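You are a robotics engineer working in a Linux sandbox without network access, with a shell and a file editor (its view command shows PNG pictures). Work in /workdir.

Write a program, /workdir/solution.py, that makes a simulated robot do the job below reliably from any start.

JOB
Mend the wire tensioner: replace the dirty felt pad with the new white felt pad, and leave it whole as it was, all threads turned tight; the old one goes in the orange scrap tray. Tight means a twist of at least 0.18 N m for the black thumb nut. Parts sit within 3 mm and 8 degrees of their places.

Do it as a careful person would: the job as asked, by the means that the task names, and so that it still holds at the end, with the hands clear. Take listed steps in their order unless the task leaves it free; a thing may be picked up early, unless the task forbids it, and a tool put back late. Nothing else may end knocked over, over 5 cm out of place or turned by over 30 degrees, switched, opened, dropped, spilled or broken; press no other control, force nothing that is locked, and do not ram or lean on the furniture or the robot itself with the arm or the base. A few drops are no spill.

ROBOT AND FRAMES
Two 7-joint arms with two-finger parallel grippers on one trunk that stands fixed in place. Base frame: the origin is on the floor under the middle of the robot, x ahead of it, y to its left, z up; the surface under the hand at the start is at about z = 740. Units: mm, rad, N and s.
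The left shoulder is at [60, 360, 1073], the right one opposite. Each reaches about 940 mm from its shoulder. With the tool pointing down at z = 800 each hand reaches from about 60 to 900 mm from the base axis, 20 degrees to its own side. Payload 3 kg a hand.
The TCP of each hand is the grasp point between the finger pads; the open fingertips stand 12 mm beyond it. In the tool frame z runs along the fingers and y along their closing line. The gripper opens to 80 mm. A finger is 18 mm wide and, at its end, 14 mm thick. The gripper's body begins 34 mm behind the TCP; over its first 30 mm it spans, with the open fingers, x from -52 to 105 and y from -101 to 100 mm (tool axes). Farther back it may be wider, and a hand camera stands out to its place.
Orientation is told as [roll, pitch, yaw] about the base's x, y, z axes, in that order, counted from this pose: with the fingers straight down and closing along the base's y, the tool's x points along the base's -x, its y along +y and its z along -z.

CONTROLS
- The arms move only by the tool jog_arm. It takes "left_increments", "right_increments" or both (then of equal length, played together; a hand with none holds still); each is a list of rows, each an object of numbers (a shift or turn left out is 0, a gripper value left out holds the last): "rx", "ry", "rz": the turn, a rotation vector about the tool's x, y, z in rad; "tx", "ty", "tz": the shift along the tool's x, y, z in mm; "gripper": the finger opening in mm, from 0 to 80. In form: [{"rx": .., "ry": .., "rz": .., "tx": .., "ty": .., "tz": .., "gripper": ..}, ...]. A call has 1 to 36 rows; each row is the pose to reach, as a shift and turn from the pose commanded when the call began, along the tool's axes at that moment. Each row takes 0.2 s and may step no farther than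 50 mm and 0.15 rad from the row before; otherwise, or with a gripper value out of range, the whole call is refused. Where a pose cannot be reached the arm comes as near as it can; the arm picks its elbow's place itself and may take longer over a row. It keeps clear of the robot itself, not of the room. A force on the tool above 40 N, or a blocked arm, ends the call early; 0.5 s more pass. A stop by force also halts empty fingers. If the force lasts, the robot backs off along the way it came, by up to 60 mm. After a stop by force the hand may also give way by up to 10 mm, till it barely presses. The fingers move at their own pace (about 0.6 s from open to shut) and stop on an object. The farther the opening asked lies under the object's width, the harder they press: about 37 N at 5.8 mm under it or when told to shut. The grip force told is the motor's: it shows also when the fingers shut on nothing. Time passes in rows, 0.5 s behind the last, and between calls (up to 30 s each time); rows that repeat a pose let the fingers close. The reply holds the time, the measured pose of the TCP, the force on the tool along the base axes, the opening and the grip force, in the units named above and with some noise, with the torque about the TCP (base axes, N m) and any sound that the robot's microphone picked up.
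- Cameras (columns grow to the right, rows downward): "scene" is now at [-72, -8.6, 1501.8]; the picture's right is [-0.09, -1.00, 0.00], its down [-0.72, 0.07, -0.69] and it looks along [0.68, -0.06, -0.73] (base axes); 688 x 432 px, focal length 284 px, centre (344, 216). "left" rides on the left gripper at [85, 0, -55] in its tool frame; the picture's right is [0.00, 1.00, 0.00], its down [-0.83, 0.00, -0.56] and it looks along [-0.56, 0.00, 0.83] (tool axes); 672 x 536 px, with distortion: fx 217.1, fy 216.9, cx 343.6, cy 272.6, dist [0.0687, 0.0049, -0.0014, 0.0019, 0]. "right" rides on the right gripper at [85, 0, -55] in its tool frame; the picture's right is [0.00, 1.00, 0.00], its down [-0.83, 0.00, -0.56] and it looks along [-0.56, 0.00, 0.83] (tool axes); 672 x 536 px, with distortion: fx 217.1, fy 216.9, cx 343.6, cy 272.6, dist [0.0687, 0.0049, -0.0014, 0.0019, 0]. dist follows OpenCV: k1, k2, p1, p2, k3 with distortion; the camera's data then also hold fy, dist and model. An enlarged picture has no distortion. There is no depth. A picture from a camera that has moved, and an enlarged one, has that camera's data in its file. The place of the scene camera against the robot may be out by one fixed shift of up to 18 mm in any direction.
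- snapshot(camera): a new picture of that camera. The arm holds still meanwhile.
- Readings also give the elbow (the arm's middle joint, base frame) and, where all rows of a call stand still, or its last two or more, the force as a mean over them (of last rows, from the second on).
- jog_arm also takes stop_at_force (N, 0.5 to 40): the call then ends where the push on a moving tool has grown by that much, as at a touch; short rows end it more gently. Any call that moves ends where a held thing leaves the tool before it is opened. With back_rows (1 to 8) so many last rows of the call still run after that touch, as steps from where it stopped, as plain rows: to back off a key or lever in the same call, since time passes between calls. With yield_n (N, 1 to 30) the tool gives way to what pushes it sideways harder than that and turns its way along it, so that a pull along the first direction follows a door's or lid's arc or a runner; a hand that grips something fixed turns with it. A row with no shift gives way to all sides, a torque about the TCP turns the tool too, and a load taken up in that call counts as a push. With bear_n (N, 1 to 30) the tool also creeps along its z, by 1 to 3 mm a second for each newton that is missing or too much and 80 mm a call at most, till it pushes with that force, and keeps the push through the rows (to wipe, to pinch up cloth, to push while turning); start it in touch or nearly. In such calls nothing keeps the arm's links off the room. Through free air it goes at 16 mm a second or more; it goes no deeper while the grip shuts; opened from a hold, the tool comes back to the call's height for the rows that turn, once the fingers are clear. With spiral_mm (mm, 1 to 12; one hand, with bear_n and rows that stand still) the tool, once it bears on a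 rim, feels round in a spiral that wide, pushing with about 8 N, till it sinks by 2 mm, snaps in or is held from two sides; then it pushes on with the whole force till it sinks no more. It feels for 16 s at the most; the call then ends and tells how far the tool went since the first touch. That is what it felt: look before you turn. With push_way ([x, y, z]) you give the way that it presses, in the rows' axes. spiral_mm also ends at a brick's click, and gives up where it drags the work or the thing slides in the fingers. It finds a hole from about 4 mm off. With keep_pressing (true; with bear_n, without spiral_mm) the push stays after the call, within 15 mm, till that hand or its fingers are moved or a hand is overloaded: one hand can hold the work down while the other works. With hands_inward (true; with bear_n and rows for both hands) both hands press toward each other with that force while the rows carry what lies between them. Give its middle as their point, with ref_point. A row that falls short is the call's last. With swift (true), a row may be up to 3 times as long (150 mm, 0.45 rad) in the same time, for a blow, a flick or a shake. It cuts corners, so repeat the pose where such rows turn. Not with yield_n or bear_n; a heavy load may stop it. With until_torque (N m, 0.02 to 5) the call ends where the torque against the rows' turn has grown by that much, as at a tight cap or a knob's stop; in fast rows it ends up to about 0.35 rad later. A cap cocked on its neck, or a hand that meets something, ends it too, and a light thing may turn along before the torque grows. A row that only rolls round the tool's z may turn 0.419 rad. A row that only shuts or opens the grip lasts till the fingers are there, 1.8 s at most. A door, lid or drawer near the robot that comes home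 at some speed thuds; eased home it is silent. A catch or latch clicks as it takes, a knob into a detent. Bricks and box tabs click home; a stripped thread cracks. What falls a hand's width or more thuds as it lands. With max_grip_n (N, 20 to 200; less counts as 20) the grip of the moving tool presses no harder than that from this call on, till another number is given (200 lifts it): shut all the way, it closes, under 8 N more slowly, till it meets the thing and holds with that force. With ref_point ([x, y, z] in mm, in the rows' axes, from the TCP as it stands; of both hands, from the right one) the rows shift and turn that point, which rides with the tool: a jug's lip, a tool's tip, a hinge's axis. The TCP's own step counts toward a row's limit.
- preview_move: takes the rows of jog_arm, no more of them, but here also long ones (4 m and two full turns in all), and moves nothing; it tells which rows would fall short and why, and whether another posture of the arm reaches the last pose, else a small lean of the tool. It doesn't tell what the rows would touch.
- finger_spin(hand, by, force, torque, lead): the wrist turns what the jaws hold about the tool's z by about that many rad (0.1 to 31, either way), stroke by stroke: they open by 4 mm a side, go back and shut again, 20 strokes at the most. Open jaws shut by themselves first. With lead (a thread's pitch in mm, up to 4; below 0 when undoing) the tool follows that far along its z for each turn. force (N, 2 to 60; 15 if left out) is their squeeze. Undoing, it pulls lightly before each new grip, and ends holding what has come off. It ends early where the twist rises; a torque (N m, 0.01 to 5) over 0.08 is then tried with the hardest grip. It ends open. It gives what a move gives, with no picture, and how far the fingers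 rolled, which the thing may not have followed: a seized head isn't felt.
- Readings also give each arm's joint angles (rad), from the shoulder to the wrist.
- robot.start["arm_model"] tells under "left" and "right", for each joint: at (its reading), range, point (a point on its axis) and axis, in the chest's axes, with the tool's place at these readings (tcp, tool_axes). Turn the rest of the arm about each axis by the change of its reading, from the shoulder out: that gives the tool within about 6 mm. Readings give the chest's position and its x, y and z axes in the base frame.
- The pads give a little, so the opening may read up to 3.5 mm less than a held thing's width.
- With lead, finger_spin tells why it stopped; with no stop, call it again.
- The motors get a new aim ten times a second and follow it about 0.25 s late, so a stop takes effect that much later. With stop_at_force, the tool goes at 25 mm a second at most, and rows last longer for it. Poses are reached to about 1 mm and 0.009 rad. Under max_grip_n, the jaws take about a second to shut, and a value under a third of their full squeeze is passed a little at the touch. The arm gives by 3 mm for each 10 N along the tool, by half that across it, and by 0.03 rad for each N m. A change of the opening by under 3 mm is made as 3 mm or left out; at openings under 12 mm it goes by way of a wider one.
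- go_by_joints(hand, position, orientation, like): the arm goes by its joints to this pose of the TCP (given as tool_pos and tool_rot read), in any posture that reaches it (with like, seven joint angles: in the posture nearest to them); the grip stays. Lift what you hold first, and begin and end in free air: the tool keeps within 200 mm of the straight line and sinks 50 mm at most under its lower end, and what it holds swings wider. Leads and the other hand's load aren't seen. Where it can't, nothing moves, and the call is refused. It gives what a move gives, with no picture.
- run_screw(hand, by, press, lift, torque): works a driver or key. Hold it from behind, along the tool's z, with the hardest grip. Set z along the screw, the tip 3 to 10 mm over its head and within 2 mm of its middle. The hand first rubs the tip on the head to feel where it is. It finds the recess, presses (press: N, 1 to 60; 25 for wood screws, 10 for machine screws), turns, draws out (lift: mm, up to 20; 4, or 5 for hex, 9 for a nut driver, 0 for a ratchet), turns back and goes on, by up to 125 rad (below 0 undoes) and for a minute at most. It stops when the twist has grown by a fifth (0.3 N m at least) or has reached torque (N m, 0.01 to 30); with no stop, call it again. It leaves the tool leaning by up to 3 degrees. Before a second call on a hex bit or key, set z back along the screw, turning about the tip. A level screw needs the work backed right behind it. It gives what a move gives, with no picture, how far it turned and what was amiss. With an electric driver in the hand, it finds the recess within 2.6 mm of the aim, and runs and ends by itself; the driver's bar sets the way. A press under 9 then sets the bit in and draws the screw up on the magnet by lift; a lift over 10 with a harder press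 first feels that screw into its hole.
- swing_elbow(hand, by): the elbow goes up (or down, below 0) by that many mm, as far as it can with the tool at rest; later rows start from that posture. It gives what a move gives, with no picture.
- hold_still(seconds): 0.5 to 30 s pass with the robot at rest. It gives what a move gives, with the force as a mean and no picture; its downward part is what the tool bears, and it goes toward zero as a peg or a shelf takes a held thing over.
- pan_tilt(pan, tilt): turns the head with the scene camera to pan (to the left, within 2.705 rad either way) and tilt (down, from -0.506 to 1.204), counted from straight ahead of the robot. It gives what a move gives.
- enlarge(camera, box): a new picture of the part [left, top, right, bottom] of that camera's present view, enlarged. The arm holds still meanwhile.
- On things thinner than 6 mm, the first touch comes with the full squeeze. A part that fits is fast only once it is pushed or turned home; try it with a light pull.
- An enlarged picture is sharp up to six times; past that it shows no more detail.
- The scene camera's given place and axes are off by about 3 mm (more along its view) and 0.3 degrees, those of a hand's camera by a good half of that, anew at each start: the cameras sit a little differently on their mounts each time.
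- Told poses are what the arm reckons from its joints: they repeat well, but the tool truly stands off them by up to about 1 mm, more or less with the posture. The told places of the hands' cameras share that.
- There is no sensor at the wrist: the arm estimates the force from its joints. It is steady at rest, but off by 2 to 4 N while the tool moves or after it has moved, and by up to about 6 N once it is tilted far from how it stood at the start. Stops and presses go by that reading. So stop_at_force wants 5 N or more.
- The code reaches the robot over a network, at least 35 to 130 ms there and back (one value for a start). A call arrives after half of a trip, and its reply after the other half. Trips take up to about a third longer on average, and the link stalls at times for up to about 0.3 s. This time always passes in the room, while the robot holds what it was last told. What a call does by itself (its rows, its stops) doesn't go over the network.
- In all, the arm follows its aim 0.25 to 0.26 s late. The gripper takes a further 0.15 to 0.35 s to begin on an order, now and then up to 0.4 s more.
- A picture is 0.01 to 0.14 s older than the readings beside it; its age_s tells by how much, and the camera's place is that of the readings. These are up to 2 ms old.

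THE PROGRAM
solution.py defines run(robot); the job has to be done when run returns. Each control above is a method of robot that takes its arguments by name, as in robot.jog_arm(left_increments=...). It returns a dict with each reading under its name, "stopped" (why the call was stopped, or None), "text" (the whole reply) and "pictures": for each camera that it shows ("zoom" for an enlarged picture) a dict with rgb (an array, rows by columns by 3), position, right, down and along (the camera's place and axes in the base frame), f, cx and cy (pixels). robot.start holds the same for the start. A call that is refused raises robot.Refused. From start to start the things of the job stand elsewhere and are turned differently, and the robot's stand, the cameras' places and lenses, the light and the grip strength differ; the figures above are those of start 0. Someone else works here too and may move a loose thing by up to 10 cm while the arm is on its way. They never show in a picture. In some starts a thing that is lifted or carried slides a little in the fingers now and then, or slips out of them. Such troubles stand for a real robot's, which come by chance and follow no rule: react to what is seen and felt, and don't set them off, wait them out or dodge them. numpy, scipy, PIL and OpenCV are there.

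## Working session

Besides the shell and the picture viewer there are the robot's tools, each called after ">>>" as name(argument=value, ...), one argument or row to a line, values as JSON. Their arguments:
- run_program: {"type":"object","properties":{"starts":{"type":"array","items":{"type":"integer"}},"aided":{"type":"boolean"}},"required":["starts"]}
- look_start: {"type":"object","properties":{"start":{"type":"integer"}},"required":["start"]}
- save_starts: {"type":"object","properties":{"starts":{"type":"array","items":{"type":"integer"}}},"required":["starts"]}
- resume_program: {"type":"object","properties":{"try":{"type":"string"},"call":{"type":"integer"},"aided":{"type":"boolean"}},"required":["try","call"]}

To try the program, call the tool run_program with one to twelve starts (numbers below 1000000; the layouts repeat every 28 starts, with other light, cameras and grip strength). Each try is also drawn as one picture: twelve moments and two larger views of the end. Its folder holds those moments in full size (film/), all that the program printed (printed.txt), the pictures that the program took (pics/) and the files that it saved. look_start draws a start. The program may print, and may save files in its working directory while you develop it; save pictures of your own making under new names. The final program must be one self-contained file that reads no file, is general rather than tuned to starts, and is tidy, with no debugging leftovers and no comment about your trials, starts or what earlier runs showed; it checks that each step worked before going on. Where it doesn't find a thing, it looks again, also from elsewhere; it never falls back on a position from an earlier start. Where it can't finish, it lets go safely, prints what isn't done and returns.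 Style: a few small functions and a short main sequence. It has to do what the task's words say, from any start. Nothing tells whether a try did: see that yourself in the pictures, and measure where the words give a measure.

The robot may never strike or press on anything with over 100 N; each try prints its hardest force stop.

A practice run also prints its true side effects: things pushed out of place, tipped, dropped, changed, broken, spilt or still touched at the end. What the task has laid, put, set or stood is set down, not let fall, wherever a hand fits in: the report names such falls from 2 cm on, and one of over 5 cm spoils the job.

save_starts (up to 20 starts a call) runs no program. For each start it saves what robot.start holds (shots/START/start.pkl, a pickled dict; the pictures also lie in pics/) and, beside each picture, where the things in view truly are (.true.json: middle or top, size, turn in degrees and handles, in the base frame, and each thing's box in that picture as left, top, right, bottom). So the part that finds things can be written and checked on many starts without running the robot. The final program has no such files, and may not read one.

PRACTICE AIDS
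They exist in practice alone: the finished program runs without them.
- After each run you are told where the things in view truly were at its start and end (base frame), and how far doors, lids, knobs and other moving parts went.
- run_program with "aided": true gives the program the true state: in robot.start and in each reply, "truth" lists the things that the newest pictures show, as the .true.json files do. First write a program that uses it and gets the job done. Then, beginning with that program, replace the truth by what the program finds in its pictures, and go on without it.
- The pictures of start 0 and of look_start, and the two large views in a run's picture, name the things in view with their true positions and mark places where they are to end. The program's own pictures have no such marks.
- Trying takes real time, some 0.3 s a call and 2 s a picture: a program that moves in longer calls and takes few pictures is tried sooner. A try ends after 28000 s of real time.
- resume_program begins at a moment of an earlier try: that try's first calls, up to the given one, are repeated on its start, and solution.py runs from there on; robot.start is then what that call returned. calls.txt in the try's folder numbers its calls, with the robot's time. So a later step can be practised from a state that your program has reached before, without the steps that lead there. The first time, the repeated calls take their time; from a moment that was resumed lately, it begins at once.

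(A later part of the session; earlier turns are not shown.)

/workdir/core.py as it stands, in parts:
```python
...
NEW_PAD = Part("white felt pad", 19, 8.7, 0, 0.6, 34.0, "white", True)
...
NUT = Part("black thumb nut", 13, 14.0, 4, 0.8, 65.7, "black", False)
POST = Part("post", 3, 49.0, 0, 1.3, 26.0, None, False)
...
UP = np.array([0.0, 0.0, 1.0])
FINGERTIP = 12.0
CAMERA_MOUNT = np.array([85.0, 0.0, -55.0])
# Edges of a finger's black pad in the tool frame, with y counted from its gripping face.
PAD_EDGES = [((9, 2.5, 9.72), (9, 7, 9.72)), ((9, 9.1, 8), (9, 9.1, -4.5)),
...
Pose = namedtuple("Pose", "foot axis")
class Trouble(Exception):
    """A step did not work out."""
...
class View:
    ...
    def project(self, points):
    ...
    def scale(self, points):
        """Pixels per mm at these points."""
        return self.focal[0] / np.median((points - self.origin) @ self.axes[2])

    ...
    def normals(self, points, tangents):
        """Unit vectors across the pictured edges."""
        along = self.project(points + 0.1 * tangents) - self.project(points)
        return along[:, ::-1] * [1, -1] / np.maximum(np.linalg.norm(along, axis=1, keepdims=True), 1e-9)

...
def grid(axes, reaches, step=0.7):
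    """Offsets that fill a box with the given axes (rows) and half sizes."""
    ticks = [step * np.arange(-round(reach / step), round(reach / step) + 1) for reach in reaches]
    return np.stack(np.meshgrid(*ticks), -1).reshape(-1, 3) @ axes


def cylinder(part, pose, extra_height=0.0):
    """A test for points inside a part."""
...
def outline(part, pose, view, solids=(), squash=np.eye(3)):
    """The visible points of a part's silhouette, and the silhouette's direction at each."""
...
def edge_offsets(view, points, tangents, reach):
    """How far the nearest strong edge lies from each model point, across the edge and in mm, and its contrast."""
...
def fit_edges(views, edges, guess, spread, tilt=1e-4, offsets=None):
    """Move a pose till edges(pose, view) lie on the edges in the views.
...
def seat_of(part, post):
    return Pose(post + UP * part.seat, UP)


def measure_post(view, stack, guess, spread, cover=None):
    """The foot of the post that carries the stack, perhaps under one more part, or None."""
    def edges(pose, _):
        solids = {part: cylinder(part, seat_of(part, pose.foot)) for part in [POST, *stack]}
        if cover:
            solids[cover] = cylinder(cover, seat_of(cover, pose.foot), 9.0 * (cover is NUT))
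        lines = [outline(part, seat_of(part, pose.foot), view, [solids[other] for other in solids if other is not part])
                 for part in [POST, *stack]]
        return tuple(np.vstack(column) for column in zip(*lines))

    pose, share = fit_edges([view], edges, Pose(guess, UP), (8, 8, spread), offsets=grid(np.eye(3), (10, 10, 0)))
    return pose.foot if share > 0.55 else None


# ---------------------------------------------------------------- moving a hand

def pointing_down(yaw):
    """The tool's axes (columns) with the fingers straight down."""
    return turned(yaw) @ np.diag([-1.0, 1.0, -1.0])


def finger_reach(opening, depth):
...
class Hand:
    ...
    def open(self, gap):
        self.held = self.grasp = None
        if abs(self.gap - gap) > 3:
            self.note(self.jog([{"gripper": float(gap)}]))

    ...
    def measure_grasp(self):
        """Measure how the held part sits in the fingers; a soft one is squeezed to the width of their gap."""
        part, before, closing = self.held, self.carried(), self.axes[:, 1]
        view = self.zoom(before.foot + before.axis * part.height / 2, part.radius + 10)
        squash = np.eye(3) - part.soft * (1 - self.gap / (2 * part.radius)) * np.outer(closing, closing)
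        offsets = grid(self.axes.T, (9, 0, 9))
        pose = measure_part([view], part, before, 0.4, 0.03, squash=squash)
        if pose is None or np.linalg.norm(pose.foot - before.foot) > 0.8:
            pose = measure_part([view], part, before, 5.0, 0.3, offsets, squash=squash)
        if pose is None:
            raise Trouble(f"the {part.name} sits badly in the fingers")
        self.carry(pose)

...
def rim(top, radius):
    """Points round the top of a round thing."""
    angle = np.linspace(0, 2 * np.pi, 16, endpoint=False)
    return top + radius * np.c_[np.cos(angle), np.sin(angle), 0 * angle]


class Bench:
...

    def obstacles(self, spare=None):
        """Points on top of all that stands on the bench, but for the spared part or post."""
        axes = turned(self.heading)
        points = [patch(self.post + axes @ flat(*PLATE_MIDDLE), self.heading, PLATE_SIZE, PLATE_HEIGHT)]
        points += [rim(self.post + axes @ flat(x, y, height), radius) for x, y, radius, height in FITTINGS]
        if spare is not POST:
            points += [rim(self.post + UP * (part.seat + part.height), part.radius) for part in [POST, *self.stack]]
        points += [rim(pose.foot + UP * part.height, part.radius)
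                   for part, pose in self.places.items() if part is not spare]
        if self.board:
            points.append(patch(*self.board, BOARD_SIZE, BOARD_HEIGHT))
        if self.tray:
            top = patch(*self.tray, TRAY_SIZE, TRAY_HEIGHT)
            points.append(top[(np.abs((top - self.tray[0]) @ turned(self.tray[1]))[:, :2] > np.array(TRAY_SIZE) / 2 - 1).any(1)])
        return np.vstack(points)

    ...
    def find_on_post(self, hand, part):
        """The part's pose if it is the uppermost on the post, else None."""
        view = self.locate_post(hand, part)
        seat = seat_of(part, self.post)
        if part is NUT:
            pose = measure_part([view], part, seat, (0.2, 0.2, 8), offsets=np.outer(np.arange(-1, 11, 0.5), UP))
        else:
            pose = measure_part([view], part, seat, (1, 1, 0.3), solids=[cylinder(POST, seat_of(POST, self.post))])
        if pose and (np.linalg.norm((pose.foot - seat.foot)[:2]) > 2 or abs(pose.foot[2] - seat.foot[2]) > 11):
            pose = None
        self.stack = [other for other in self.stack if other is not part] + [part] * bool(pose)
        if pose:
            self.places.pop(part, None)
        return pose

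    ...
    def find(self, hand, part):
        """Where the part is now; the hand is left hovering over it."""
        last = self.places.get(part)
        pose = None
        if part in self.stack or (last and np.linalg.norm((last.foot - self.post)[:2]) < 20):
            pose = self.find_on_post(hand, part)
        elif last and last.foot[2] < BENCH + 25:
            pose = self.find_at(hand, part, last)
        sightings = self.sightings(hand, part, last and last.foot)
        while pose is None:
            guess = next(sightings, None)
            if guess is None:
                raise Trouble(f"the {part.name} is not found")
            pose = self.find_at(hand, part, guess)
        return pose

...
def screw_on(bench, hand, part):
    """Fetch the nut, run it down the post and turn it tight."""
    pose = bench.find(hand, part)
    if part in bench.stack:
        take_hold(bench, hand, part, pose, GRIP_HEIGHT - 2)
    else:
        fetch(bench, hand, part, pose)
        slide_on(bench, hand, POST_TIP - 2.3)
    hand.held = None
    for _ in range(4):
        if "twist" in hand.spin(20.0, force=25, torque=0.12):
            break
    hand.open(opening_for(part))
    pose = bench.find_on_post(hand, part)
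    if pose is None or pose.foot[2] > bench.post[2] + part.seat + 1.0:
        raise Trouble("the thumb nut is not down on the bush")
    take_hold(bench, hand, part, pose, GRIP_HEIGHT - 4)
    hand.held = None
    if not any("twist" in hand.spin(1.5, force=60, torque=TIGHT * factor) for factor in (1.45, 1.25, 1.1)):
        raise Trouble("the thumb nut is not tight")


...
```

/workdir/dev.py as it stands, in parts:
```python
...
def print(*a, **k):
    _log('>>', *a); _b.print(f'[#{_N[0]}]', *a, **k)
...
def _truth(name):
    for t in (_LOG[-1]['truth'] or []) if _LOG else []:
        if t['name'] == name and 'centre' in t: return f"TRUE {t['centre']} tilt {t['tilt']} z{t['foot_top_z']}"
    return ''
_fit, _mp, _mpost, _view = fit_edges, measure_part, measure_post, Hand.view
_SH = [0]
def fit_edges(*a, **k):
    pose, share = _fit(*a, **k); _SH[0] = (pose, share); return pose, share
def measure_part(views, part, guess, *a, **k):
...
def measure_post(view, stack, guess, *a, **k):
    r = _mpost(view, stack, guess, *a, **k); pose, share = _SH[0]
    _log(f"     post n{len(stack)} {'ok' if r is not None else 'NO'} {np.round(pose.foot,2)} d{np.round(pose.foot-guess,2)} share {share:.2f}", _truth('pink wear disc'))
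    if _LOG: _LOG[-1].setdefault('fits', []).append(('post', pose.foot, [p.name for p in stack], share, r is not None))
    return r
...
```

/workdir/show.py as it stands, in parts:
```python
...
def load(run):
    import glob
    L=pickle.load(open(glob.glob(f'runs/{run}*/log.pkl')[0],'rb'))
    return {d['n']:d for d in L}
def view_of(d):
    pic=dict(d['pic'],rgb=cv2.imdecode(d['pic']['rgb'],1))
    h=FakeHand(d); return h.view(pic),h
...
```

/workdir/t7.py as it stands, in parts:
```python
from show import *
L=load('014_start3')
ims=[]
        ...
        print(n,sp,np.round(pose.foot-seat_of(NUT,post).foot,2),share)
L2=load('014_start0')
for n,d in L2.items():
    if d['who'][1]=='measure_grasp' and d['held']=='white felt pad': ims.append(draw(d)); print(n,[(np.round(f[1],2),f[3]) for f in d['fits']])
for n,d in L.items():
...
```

View /workdir/pics/m.png

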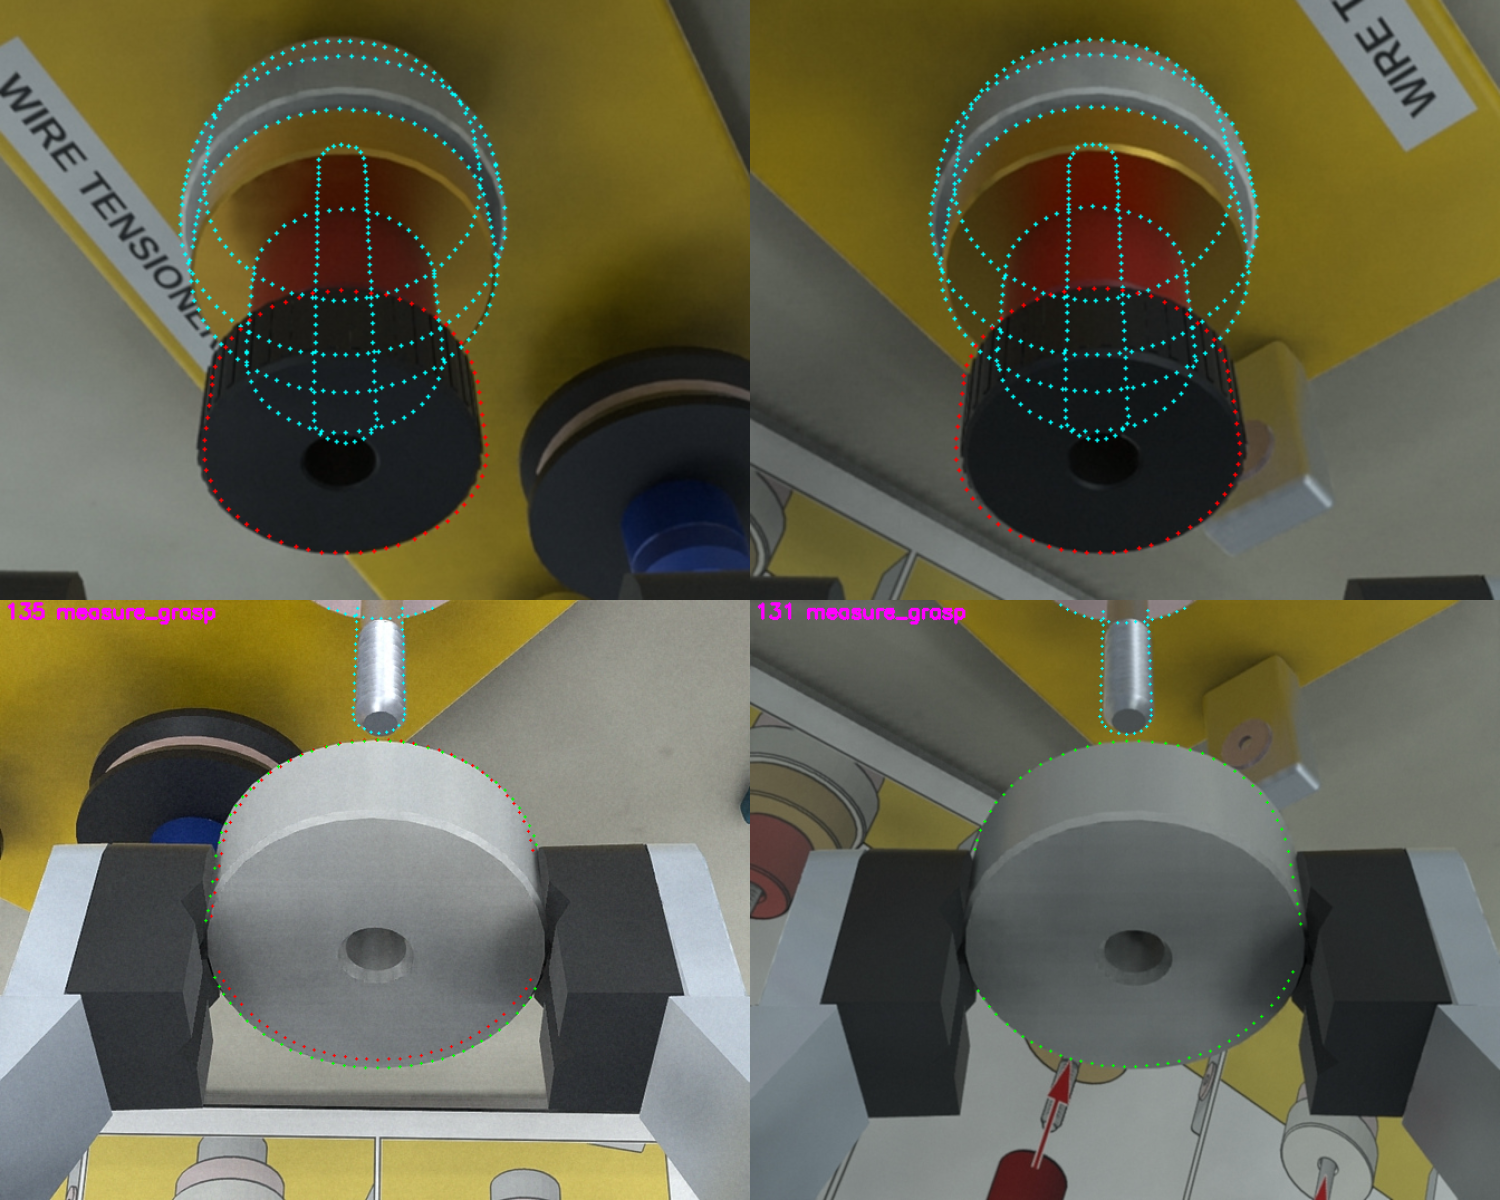

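```bash
cd /workdir; cat > t8.py <<'E'
from show import *
from scipy.optimize import least_squares
for run in ('014_start0','014_start3','014_start12'):
  L=load(run)
  for n,d in L.items():
    if d['who'][1]=='measure_grasp' and d['held']=='white felt pad':
        v,h=view_of(d); f0=d['fits'][0][1]
        def model(q):
            S=h.axes@np.diag(q[3:6])@h.axes.T
            foot=f0+h.axes@q[:3]
            p,t=outline(NEW_PAD,Pose(foot,UP),v,(),S)
            ang=np.linspace(-0.9,0.9,20)
            ring=np.c_[np.cos(ang),np.sin(ang),0*ang]@h.axes.T; tt=np.cross(UP,ring)
            p2=foot+(ring*18.4+UP*8.7)@S
            return np.vstack([p,p2]),np.vstack([t,tt@S])
        q=np.array([0,0,0,1.02,0.83,1.04])
        for it,reach in enumerate((1.2,0.8,0.6,0.5,0.5)):
            p,t=model(q); m,c=edge_offsets(v,p,t,reach); nrm=v.normals(p,t); sc=v.scale(p)
            tgt=v.project(p)+nrm*(m*sc)[:,None]
            S=h.axes@np.diag(q[3:6])@h.axes.T; foot=f0+h.axes@q[:3]
            unit=(p-foot)@np.linalg.inv(S)
            def res(q):
                S=h.axes@np.diag(q[3:6])@h.axes.T
                pp=f0+h.axes@q[:3]+unit@S
                return np.r_[((v.project(pp)-tgt)*nrm).sum(1)/sc*np.clip(c/0.8,0,1),q[0]*1.0]
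            r=least_squares(res,q,loss='cauchy',f_scale=0.15); q=r.x
        print(run,n,d['gap'],np.round(q,3),np.round(np.median(np.abs(r.fun)),3), 'gap ratio',round(d['gap']/38,3))
E
python3 t8.py
```

```text
014_start0 135 30.8 [ 0.    -0.097 -0.348  1.001  0.834  1.04 ] 0.061 gap ratio 0.811
014_start3 131 31.1 [-0.     0.316  0.008  1.013  0.833  1.043] 0.067 gap ratio 0.818
014_start12 129 30.8 [-0.     0.107  0.127  1.001  0.84   1.035] 0.049 gap ratio 0.811
```

```bash
cd /workdir; python3 - <<'E'
s=open('core.py').read()
s=s.replace('''        squash = np.eye(3) - part.soft * (1 - self.gap / (2 * part.radius)) * np.outer(closing, closing)
''','''        squeeze = part.soft * (1 - (self.gap + PAD_GIVE) / (2 * part.radius))
        squash = np.eye(3) + squeeze * (np.outer(before.axis, before.axis) / 4 - np.outer(closing, closing))
''')
s=s.replace('''FINGERTIP = 12.0
''','''FINGERTIP = 12.0
PAD_GIVE = 0.9
''')
s=s.replace('''seat, (0.2, 0.2, 8), offsets''','''seat, (1, 1, 8), offsets''')
s=s.replace('''part.seat + 1.0:
        raise Trouble("the thumb nut is not down''','''part.seat + 2.5:
        raise Trouble("the thumb nut is not down''')
s=s.replace('''        points += [rim(pose.foot + UP * part.height, part.radius)
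                   for part, pose in self.places.items() if part is not spare]''','''        points += [rim(pose.foot + UP * part.height, part.radius)
                   for part, pose in self.places.items() if part is not spare and not self.at_post(pose)]''')
s=s.replace('''    def obstacles(self, spare=None):''','''    def at_post(self, pose):
        return np.linalg.norm((pose.foot - self.post)[:2]) < 20

    def obstacles(self, spare=None):''')
s=s.replace("(last and np.linalg.norm((last.foot - self.post)[:2]) < 20)","(last and self.at_post(last))")
old=s[s.index('def measure_post('):s.index('# ---------------------------------------------------------------- moving a hand')]
new='''def measure_post(view, stack, guess, spread, cover=None):
    """The foot of the post that carries the stack, perhaps under one more part, or None."""
    def edges_of(parts):
        def edges(pose, _):
            solids = {part: cylinder(part, seat_of(part, pose.foot)) for part in [POST, *stack]}
            if cover:
                solids[cover] = cylinder(cover, seat_of(cover, pose.foot), 9.0 * (cover is NUT))
            lines = [outline(part, seat_of(part, pose.foot), view, [solids[other] for other in solids if other is not part])
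                     for part in parts]
            return tuple(np.vstack(column) for column in zip(*lines))
        return edges

    pose, share = fit_edges([view], edges_of([POST, *stack]), Pose(guess, UP), (8, 8, spread),
                            offsets=grid(np.eye(3), (10, 10, 0)))
    if share < 0.5:
        return None
    # The discs have play on the post, so its own outline has the last word.
    return fit_edges([view], edges_of([POST]), pose, (0.5, 0.5, 0.01))[0].foot


'''
s=s.replace(old,new)
open('core.py','w').write(s)
s=open('dev.py').read()
s=s.replace("    pose, share = _fit(*a, **k); _SH[0] = (pose, share); return pose, share","    pose, share = _fit(*a, **k); _SH[1] = _SH[0]; _SH[0] = (pose, share); return pose, share").replace("_SH = [0]","_SH = [0, 0]")
s=s.replace("""share {share:.2f}", _truth('pink wear disc'))""","""share {share:.2f} " + (f"stack {np.round(_SH[1][0].foot-pose.foot,2)} {_SH[1][1]:.2f}" if r is not None else ''), _truth('pink wear disc'))""")
open('dev.py','w').write(s)
E
cat core.py dev.py > solution.py
```

```text
(no output)
```

>>> run_program(
  starts=[1,2,4,5,6,7,8,9,10,11],
  aided=true,
)

```text
start 1: the program ran to its end; ended at 700 s after 245 calls; force stops 0; side effects: none; picture: runs/015_start1/film.png
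truly, at the start (base frame, mm): tensioner plate middle [544.0, -65.0, 777.0], turned -80.0 degrees; pink wear disc middle [537.0, -26.0, 770.0], turned -80.0 degrees; white felt pad middle [666.0, 248.0, 750.0], turned -92.0 degrees; brass pressure disc middle [537.0, -26.0, 787.0], turned -80.0 degrees; red spring bush middle [537.0, -26.0, 799.0], turned -80.0 degrees; large wire pulley middle [564.0, -90.0, 774.0], turned -80.0 degrees; small wire pulley middle [539.0, -140.0, 774.0], turned -80.0 degrees; black thumb nut middle [537.0, -26.0, 813.0], turned -80.0 degrees; blue axle cap middle [564.0, -90.0, 788.0], turned -80.0 degrees; blue axle cap middle [539.0, -140.0, 788.0], turned -80.0 degrees; dirty felt pad middle [537.0, -26.0, 778.0], turned -80.0 degrees; orange scrap tray top [650.0, -283.0, 744.0], turned -96.0 degrees; spares board middle [666.0, 248.0, 743.0], turned -92.0 degrees; orange scrap tray middle [650.0, -283.0, 751.0], turned -96.0 degrees
truly, at the end (base frame, mm): tensioner plate middle [543.0, -65.0, 777.0], turned -80.0 degrees; pink wear disc middle [536.0, -25.0, 770.0], turned -80.0 degrees; white felt pad middle [536.0, -25.0, 778.0], turned -50.0 degrees; brass pressure disc middle [536.0, -26.0, 787.0], turned -79.0 degrees; red spring bush middle [536.0, -26.0, 799.0], turned -79.0 degrees; large wire pulley middle [564.0, -89.0, 774.0], turned -80.0 degrees; small wire pulley middle [539.0, -140.0, 774.0], turned -80.0 degrees; black thumb nut middle [536.0, -25.0, 813.0], turned -88.0 degrees; blue axle cap middle [564.0, -89.0, 788.0], turned -80.0 degrees; blue axle cap middle [539.0, -140.0, 788.0], turned -80.0 degrees; dirty felt pad middle [653.0, -284.0, 748.0], turned -40.0 degrees; orange scrap tray top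 [650.0, -284.0, 744.0], turned -96.0 degrees; orange scrap tray middle [650.0, -284.0, 751.0], turned -96.0 degrees; spares board middle [666.0, 248.0, 743.0], turned -92.0 degrees
[#132] put_on, white felt pad: the white felt pad is not in the left hand
[#245] Done.

start 2: the program ran to its end; ended at 663 s after 222 calls; force stops 0; side effects: none; picture: runs/015_start2/film.png
truly, at the start (base frame, mm): tensioner plate middle [649.0, -36.0, 777.0], turned -58.0 degrees; pink wear disc middle [628.0, -2.0, 770.0], turned -58.0 degrees; white felt pad middle [645.0, 227.0, 750.0], turned -89.0 degrees; brass pressure disc middle [628.0, -2.0, 787.0], turned -58.0 degrees; red spring bush middle [628.0, -2.0, 799.0], turned -58.0 degrees; large wire pulley middle [677.0, -51.0, 774.0], turned -58.0 degrees; small wire pulley middle [672.0, -107.0, 774.0], turned -58.0 degrees; black thumb nut middle [628.0, -2.0, 813.0], turned -58.0 degrees; blue axle cap middle [677.0, -51.0, 788.0], turned -58.0 degrees; blue axle cap middle [672.0, -107.0, 788.0], turned -58.0 degrees; dirty felt pad middle [628.0, -2.0, 778.0], turned -58.0 degrees; orange scrap tray top [662.0, -254.0, 744.0], turned -119.0 degrees; orange scrap tray middle [662.0, -254.0, 751.0], turned -119.0 degrees; spares board middle [645.0, 227.0, 743.0], turned -89.0 degrees
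truly, at the end (base frame, mm): tensioner plate middle [648.0, -35.0, 777.0], turned -58.0 degrees; pink wear disc middle [627.0, -2.0, 770.0], turned -57.0 degrees; white felt pad middle [627.0, -2.0, 778.0], turned -104.0 degrees; brass pressure disc middle [627.0, -1.0, 787.0], turned -58.0 degrees; red spring bush middle [626.0, -1.0, 799.0], turned -58.0 degrees; large wire pulley middle [676.0, -51.0, 774.0], turned -58.0 degrees; small wire pulley middle [672.0, -107.0, 774.0], turned -58.0 degrees; black thumb nut middle [627.0, -1.0, 813.0], turned -70.0 degrees; blue axle cap middle [677.0, -51.0, 788.0], turned -58.0 degrees; blue axle cap middle [672.0, -107.0, 788.0], turned -58.0 degrees; dirty felt pad middle [668.0, -254.0, 748.0], turned -43.0 degrees; orange scrap tray top [663.0, -254.0, 744.0], turned -119.0 degrees; orange scrap tray middle [663.0, -254.0, 751.0], turned -119.0 degrees; spares board middle [645.0, 227.0, 743.0], turned -89.0 degrees
[#222] Done.

start 4: the program ran to its end; ended at 685 s after 217 calls; force stops 1, the hardest at 40 N; side effects: none; picture: runs/015_start4/film.png
truly, at the start (base frame, mm): tensioner plate middle [450.0, -21.0, 777.0], turned -92.0 degrees; pink wear disc middle [452.0, 19.0, 770.0], turned -92.0 degrees; white felt pad middle [619.0, 252.0, 750.0], turned -98.0 degrees; brass pressure disc middle [452.0, 19.0, 787.0], turned -92.0 degrees; red spring bush middle [452.0, 19.0, 799.0], turned -92.0 degrees; large wire pulley middle [465.0, -50.0, 774.0], turned -92.0 degrees; small wire pulley middle [429.0, -94.0, 774.0], turned -92.0 degrees; black thumb nut middle [452.0, 19.0, 813.0], turned -92.0 degrees; blue axle cap middle [465.0, -50.0, 788.0], turned -92.0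 degrees; blue axle cap middle [429.0, -94.0, 788.0], turned -92.0 degrees; dirty felt pad middle [452.0, 19.0, 778.0], turned -92.0 degrees; orange scrap tray top [612.0, -250.0, 744.0], turned -109.0 degrees; spares board middle [619.0, 252.0, 743.0], turned -98.0 degrees; orange scrap tray middle [612.0, -250.0, 751.0], turned -109.0 degrees; tensioner leaflet middle [869.0, -10.0, 873.0], turned -93.0 degrees
truly, at the end (base frame, mm): tensioner plate middle [449.0, -20.0, 777.0], turned -91.0 degrees; pink wear disc middle [449.0, 19.0, 770.0], turned -91.0 degrees; white felt pad middle [450.0, 19.0, 778.0], turned -150.0 degrees; brass pressure disc middle [450.0, 20.0, 787.0], turned -91.0 degrees; red spring bush middle [450.0, 20.0, 799.0], turned -91.0 degrees; large wire pulley middle [464.0, -49.0, 774.0], turned -91.0 degrees; small wire pulley middle [429.0, -93.0, 774.0], turned -91.0 degrees; black thumb nut middle [449.0, 20.0, 813.0], turned 75.0 degrees; blue axle cap middle [464.0, -49.0, 788.0], turned -91.0 degrees; blue axle cap middle [429.0, -93.0, 788.0], turned -91.0 degrees; dirty felt pad middle [616.0, -250.0, 748.0], turned -146.0 degrees; orange scrap tray top [612.0, -250.0, 744.0], turned -109.0 degrees; orange scrap tray middle [612.0, -250.0, 751.0], turned -109.0 degrees; spares board middle [619.0, 252.0, 743.0], turned -98.0 degrees; blue work t-shirt middle [868.0, -391.0, 786.0], its own corners (two of the hem, then the upper outer ends) [[967.0, -434.0, 742.0], [935.0, -416.0, 741.0], [965.0, -352.0, 770.0], [965.0, -366.0, 744.0]], the middle of its top edge [810.0, -369.0, 818.0], 12% lying open
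[#217] Done.

start 5: the program ran to its end; ended at 699 s after 224 calls; force stops 0; side effects: none; picture: runs/015_start5/film.png
truly, at the start (base frame, mm): tensioner plate middle [684.0, 51.0, 777.0], turned -51.0 degrees; pink wear disc middle [659.0, 82.0, 770.0], turned -51.0 degrees; white felt pad middle [722.0, 286.0, 750.0], turned -89.0 degrees; brass pressure disc middle [659.0, 82.0, 787.0], turned -51.0 degrees; red spring bush middle [659.0, 82.0, 799.0], turned -51.0 degrees; large wire pulley middle [714.0, 39.0, 774.0], turned -51.0 degrees; small wire pulley middle [716.0, -17.0, 774.0], turned -51.0 degrees; black thumb nut middle [659.0, 82.0, 813.0], turned -51.0 degrees; blue axle cap middle [714.0, 39.0, 788.0], turned -51.0 degrees; blue axle cap middle [716.0, -17.0, 788.0], turned -51.0 degrees; dirty felt pad middle [659.0, 82.0, 778.0], turned -51.0 degrees; orange scrap tray top [720.0, -235.0, 744.0], turned -76.0 degrees; orange scrap tray middle [720.0, -235.0, 751.0], turned -76.0 degrees; spares board middle [722.0, 286.0, 743.0], turned -89.0 degrees
truly, at the end (base frame, mm): tensioner plate middle [684.0, 51.0, 777.0], turned -51.0 degrees; pink wear disc middle [659.0, 82.0, 770.0], turned -51.0 degrees; white felt pad middle [659.0, 82.0, 778.0], turned -96.0 degrees; brass pressure disc middle [659.0, 82.0, 787.0], turned -51.0 degrees; red spring bush middle [659.0, 82.0, 799.0], turned -51.0 degrees; large wire pulley middle [714.0, 39.0, 774.0], turned -51.0 degrees; small wire pulley middle [716.0, -17.0, 774.0], turned -51.0 degrees; black thumb nut middle [659.0, 82.0, 813.0], turned 104.0 degrees; blue axle cap middle [714.0, 39.0, 788.0], turned -51.0 degrees; blue axle cap middle [716.0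, -17.0, 788.0], turned -51.0 degrees; dirty felt pad middle [721.0, -237.0, 748.0], turned -32.0 degrees; orange scrap tray top [720.0, -235.0, 744.0], turned -76.0 degrees; spares board middle [722.0, 286.0, 743.0], turned -89.0 degrees; orange scrap tray middle [720.0, -235.0, 751.0], turned -76.0 degrees
[#224] Done.

start 6: the program ran to its end; ended at 678 s after 225 calls; force stops 0; side effects: none; picture: runs/015_start6/film.png
truly, at the start (base frame, mm): tensioner plate middle [756.0, 73.0, 777.0], turned -31.0 degrees; pink wear disc middle [722.0, 94.0, 770.0], turned -31.0 degrees; white felt pad middle [755.0, 277.0, 750.0], turned -76.0 degrees; brass pressure disc middle [722.0, 94.0, 787.0], turned -31.0 degrees; red spring bush middle [722.0, 94.0, 799.0], turned -31.0 degrees; large wire pulley middle [789.0, 72.0, 774.0], turned -31.0 degrees; small wire pulley middle [810.0, 20.0, 774.0], turned -31.0 degrees; black thumb nut middle [722.0, 94.0, 813.0], turned -31.0 degrees; blue axle cap middle [789.0, 72.0, 788.0], turned -31.0 degrees; blue axle cap middle [810.0, 20.0, 788.0], turned -31.0 degrees; dirty felt pad middle [722.0, 94.0, 778.0], turned -31.0 degrees; orange scrap tray top [787.0, -223.0, 744.0], turned -71.0 degrees; orange scrap tray middle [787.0, -223.0, 751.0], turned -71.0 degrees; spares board middle [755.0, 277.0, 743.0], turned -76.0 degrees
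truly, at the end (base frame, mm): tensioner plate middle [756.0, 73.0, 777.0], turned -31.0 degrees; pink wear disc middle [721.0, 93.0, 770.0], turned -31.0 degrees; white felt pad middle [721.0, 93.0, 778.0], turned -46.0 degrees; brass pressure disc middle [721.0, 93.0, 787.0], turned -32.0 degrees; red spring bush middle [722.0, 93.0, 799.0], turned -32.0 degrees; large wire pulley middle [788.0, 72.0, 774.0], turned -31.0 degrees; small wire pulley middle [809.0, 20.0, 774.0], turned -31.0 degrees; black thumb nut middle [721.0, 93.0, 813.0], turned -54.0 degrees; blue axle cap middle [788.0, 72.0, 788.0], turned -31.0 degrees; blue axle cap middle [809.0, 20.0, 788.0], turned -31.0 degrees; dirty felt pad middle [787.0, -224.0, 748.0], turned -32.0 degrees; orange scrap tray top [786.0, -223.0, 744.0], turned -71.0 degrees; spares board middle [755.0, 277.0, 743.0], turned -76.0 degrees; orange scrap tray middle [786.0, -223.0, 751.0], turned -71.0 degrees
[#192] screw_on, black thumb nut: the black thumb nut is not in the left hand
[#225] Done.

start 7: the program ran to its end; ended at 654 s after 211 calls; force stops 0; side effects: none; picture: runs/015_start7/film.png
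truly, at the start (base frame, mm): tensioner plate middle [592.0, -60.0, 777.0], turned -84.0 degrees; pink wear disc middle [588.0, -20.0, 770.0], turned -84.0 degrees; white felt pad middle [712.0, 243.0, 750.0], turned -87.0 degrees; brass pressure disc middle [588.0, -20.0, 787.0], turned -84.0 degrees; red spring bush middle [588.0, -20.0, 799.0], turned -84.0 degrees; large wire pulley middle [611.0, -86.0, 774.0], turned -84.0 degrees; small wire pulley middle [582.0, -134.0, 774.0], turned -84.0 degrees; black thumb nut middle [588.0, -20.0, 813.0], turned -84.0 degrees; blue axle cap middle [611.0, -86.0, 788.0], turned -84.0 degrees; blue axle cap middle [582.0, -134.0, 788.0], turned -84.0 degrees; dirty felt pad middle [588.0, -20.0, 778.0], turned -84.0 degrees; orange scrap tray top [698.0, -255.0, 744.0], turned -81.0 degrees; orange scrap tray middle [698.0, -255.0, 751.0], turned -81.0 degrees; spares board middle [712.0, 243.0, 743.0], turned -87.0 degrees
truly, at the end (base frame, mm): tensioner plate middle [592.0, -59.0, 777.0], turned -84.0 degrees; pink wear disc middle [588.0, -20.0, 770.0], turned -83.0 degrees; white felt pad middle [588.0, -20.0, 778.0], turned -131.0 degrees; brass pressure disc middle [588.0, -20.0, 787.0], turned -83.0 degrees; red spring bush middle [588.0, -20.0, 799.0], turned -81.0 degrees; large wire pulley middle [611.0, -85.0, 774.0], turned -84.0 degrees; small wire pulley middle [582.0, -134.0, 774.0], turned -84.0 degrees; black thumb nut middle [587.0, -20.0, 813.0], turned -95.0 degrees; blue axle cap middle [611.0, -85.0, 788.0], turned -84.0 degrees; blue axle cap middle [582.0, -134.0, 788.0], turned -84.0 degrees; dirty felt pad middle [702.0, -257.0, 748.0], turned -33.0 degrees; orange scrap tray top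 [698.0, -255.0, 744.0], turned -81.0 degrees; orange scrap tray middle [698.0, -255.0, 751.0], turned -81.0 degrees; spares board middle [712.0, 243.0, 743.0], turned -87.0 degrees
[#211] Done.

start 8: the program ran to its end; ended at 679 s after 217 calls; force stops 0; side effects: none; picture: runs/015_start8/film.png
truly, at the start (base frame, mm): tensioner plate middle [576.0, -122.0, 777.0], turned -52.0 degrees; pink wear disc middle [552.0, -91.0, 770.0], turned -52.0 degrees; white felt pad middle [625.0, 178.0, 750.0], turned -83.0 degrees; brass pressure disc middle [552.0, -91.0, 787.0], turned -52.0 degrees; red spring bush middle [552.0, -91.0, 799.0], turned -52.0 degrees; large wire pulley middle [606.0, -135.0, 774.0], turned -52.0 degrees; small wire pulley middle [607.0, -191.0, 774.0], turned -52.0 degrees; black thumb nut middle [552.0, -91.0, 813.0], turned -52.0 degrees; blue axle cap middle [606.0, -135.0, 788.0], turned -52.0 degrees; blue axle cap middle [607.0, -191.0, 788.0], turned -52.0 degrees; dirty felt pad middle [552.0, -91.0, 778.0], turned -52.0 degrees; orange scrap tray top [595.0, -341.0, 744.0], turned -84.0 degrees; orange scrap tray middle [595.0, -341.0, 751.0], turned -84.0 degrees; spares board middle [625.0, 178.0, 743.0], turned -83.0 degrees; tensioner leaflet middle [857.0, -68.0, 873.0], turned -96.0 degrees; blue work t-shirt middle [868.0, -441.0, 786.0], its own corners (two of the hem, then the upper outer ends) [[967.0, -484.0, 742.0], [935.0, -466.0, 741.0], [965.0, -402.0, 770.0], [965.0, -416.0, 744.0]], the middle of its top edge [810.0, -419.0, 818.0], 12% lying open
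truly, at the end (base frame, mm): tensioner plate middle [576.0, -123.0, 777.0], turned -52.0 degrees; pink wear disc middle [552.0, -91.0, 770.0], turned -52.0 degrees; white felt pad middle [552.0, -91.0, 778.0], turned -90.0 degrees; brass pressure disc middle [552.0, -91.0, 787.0], turned -52.0 degrees; red spring bush middle [552.0, -91.0, 799.0], turned -52.0 degrees; large wire pulley middle [606.0, -135.0, 774.0], turned -52.0 degrees; small wire pulley middle [607.0, -191.0, 774.0], turned -52.0 degrees; black thumb nut middle [552.0, -91.0, 813.0], turned -80.0 degrees; blue axle cap middle [606.0, -135.0, 788.0], turned -52.0 degrees; blue axle cap middle [607.0, -191.0, 788.0], turned -52.0 degrees; dirty felt pad middle [595.0, -341.0, 748.0], turned -44.0 degrees; orange scrap tray top [595.0, -341.0, 744.0], turned -84.0 degrees; orange scrap tray middle [595.0, -341.0, 751.0], turned -84.0 degrees; spares board middle [625.0, 178.0, 743.0], turned -83.0 degrees; blue work t-shirt middle [868.0, -441.0, 786.0], its own corners (two of the hem, then the upper outer ends) [[967.0, -484.0, 742.0], [935.0, -466.0, 741.0], [965.0, -402.0, 770.0], [965.0, -416.0, 744.0]], the middle of its top edge [810.0, -419.0, 818.0], 12% lying open
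[#217] Done.

start 9: the program ran to its end; ended at 669 s after 221 calls; force stops 0; side effects: none; picture: runs/015_start9/film.png
truly, at the start (base frame, mm): tensioner plate middle [425.0, -86.0, 777.0], turned -137.0 degrees; pink wear disc middle [454.0, -59.0, 770.0], turned -137.0 degrees; white felt pad middle [659.0, 254.0, 750.0], turned -99.0 degrees; brass pressure disc middle [454.0, -59.0, 787.0], turned -137.0 degrees; red spring bush middle [454.0, -59.0, 799.0], turned -137.0 degrees; large wire pulley middle [415.0, -117.0, 774.0], turned -137.0 degrees; small wire pulley middle [359.0, -122.0, 774.0], turned -137.0 degrees; black thumb nut middle [454.0, -59.0, 813.0], turned -137.0 degrees; blue axle cap middle [415.0, -117.0, 788.0], turned -137.0 degrees; blue axle cap middle [359.0, -122.0, 788.0], turned -137.0 degrees; dirty felt pad middle [454.0, -59.0, 778.0], turned -137.0 degrees; orange scrap tray top [684.0, -259.0, 744.0], turned -94.0 degrees; spares board middle [659.0, 254.0, 743.0], turned -99.0 degrees; tensioner leaflet middle [902.0, -30.0, 873.0], turned -92.0 degrees; orange scrap tray middle [684.0, -259.0, 751.0], turned -94.0 degrees
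truly, at the end (base frame, mm): tensioner plate middle [424.0, -84.0, 777.0], turned -136.0 degrees; pink wear disc middle [453.0, -56.0, 770.0], turned -137.0 degrees; white felt pad middle [453.0, -57.0, 778.0], turned -92.0 degrees; brass pressure disc middle [453.0, -56.0, 787.0], turned -136.0 degrees; red spring bush middle [453.0, -56.0, 799.0], turned -136.0 degrees; large wire pulley middle [415.0, -115.0, 774.0], turned -136.0 degrees; small wire pulley middle [359.0, -122.0, 774.0], turned -136.0 degrees; black thumb nut middle [453.0, -56.0, 813.0], turned -164.0 degrees; blue axle cap middle [415.0, -115.0, 788.0], turned -136.0 degrees; blue axle cap middle [359.0, -122.0, 788.0], turned -136.0 degrees; dirty felt pad middle [686.0, -258.0, 748.0], turned -145.0 degrees; orange scrap tray top [684.0, -259.0, 744.0], turned -94.0 degrees; spares board middle [659.0, 254.0, 743.0], turned -99.0 degrees; orange scrap tray middle [684.0, -259.0, 751.0], turned -94.0 degrees
[#221] Done.

start 10: the program ran to its end; ended at 681 s after 230 calls; force stops 0; side effects: none; picture: runs/015_start10/film.png
truly, at the start (base frame, mm): tensioner plate middle [542.0, 2.0, 777.0], turned -126.0 degrees; pink wear disc middle [565.0, 35.0, 770.0], turned -126.0 degrees; white felt pad middle [597.0, 203.0, 750.0], turned -101.0 degrees; brass pressure disc middle [565.0, 35.0, 787.0], turned -126.0 degrees; red spring bush middle [565.0, 35.0, 799.0], turned -126.0 degrees; large wire pulley middle [538.0, -30.0, 774.0], turned -126.0 degrees; small wire pulley middle [485.0, -46.0, 774.0], turned -126.0 degrees; black thumb nut middle [565.0, 35.0, 813.0], turned -126.0 degrees; blue axle cap middle [538.0, -30.0, 788.0], turned -126.0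 degrees; blue axle cap middle [485.0, -46.0, 788.0], turned -126.0 degrees; dirty felt pad middle [565.0, 35.0, 778.0], turned -126.0 degrees; orange scrap tray top [641.0, -290.0, 744.0], turned -79.0 degrees; spares board middle [597.0, 203.0, 743.0], turned -101.0 degrees; orange scrap tray middle [641.0, -290.0, 751.0], turned -79.0 degrees
truly, at the end (base frame, mm): tensioner plate middle [542.0, 3.0, 777.0], turned -125.0 degrees; pink wear disc middle [565.0, 36.0, 770.0], turned -125.0 degrees; white felt pad middle [565.0, 36.0, 778.0], turned -86.0 degrees; brass pressure disc middle [565.0, 35.0, 787.0], turned -125.0 degrees; red spring bush middle [565.0, 35.0, 799.0], turned -125.0 degrees; large wire pulley middle [538.0, -29.0, 774.0], turned -125.0 degrees; small wire pulley middle [485.0, -46.0, 774.0], turned -126.0 degrees; black thumb nut middle [565.0, 36.0, 813.0], turned -158.0 degrees; blue axle cap middle [538.0, -29.0, 788.0], turned -125.0 degrees; blue axle cap middle [485.0, -46.0, 788.0], turned -125.0 degrees; dirty felt pad middle [643.0, -295.0, 748.0], turned -141.0 degrees; orange scrap tray top [641.0, -290.0, 744.0], turned -79.0 degrees; orange scrap tray middle [641.0, -290.0, 751.0], turned -79.0 degrees; spares board middle [597.0, 203.0, 743.0], turned -101.0 degrees; blue work t-shirt middle [868.0, -441.0, 786.0], its own corners (two of the hem, then the upper outer ends) [[967.0, -484.0, 742.0], [935.0, -466.0, 741.0], [965.0, -402.0, 770.0], [965.0, -416.0, 744.0]], the middle of its top edge [810.0, -419.0, 818.0], 12% lying open
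[#230] Done.

start 11: the program ran to its end; ended at 681 s after 226 calls; force stops 0; side effects: none; picture: runs/015_start11/film.png
truly, at the start (base frame, mm): tensioner plate middle [633.0, -121.0, 777.0], turned -75.0 degrees; pink wear disc middle [623.0, -83.0, 770.0], turned -75.0 degrees; white felt pad middle [728.0, 149.0, 750.0], turned -92.0 degrees; brass pressure disc middle [623.0, -83.0, 787.0], turned -75.0 degrees; red spring bush middle [623.0, -83.0, 799.0], turned -75.0 degrees; large wire pulley middle [656.0, -144.0, 774.0], turned -75.0 degrees; small wire pulley middle [634.0, -197.0, 774.0], turned -75.0 degrees; black thumb nut middle [623.0, -83.0, 813.0], turned -75.0 degrees; blue axle cap middle [656.0, -144.0, 788.0], turned -75.0 degrees; blue axle cap middle [634.0, -197.0, 788.0], turned -75.0 degrees; dirty felt pad middle [623.0, -83.0, 778.0], turned -75.0 degrees; orange scrap tray top [692.0, -391.0, 744.0], turned -82.0 degrees; spares board middle [728.0, 149.0, 743.0], turned -92.0 degrees; orange scrap tray middle [692.0, -391.0, 751.0], turned -82.0 degrees
truly, at the end (base frame, mm): tensioner plate middle [633.0, -121.0, 777.0], turned -75.0 degrees; pink wear disc middle [623.0, -83.0, 770.0], turned -75.0 degrees; white felt pad middle [623.0, -83.0, 778.0], turned -122.0 degrees; brass pressure disc middle [622.0, -82.0, 787.0], turned -80.0 degrees; red spring bush middle [623.0, -83.0, 799.0], turned -75.0 degrees; large wire pulley middle [655.0, -144.0, 774.0], turned -75.0 degrees; small wire pulley middle [634.0, -196.0, 774.0], turned -75.0 degrees; black thumb nut middle [623.0, -83.0, 813.0], turned -80.0 degrees; blue axle cap middle [655.0, -144.0, 788.0], turned -75.0 degrees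; blue axle cap middle [634.0, -196.0, 788.0], turned -75.0 degrees; dirty felt pad middle [693.0, -391.0, 748.0], turned -45.0 degrees; orange scrap tray top [693.0, -391.0, 744.0], turned -82.0 degrees; orange scrap tray middle [693.0, -391.0, 751.0], turned -82.0 degrees; spares board middle [728.0, 149.0, 743.0], turned -92.0 degrees
[#226] Done.
```

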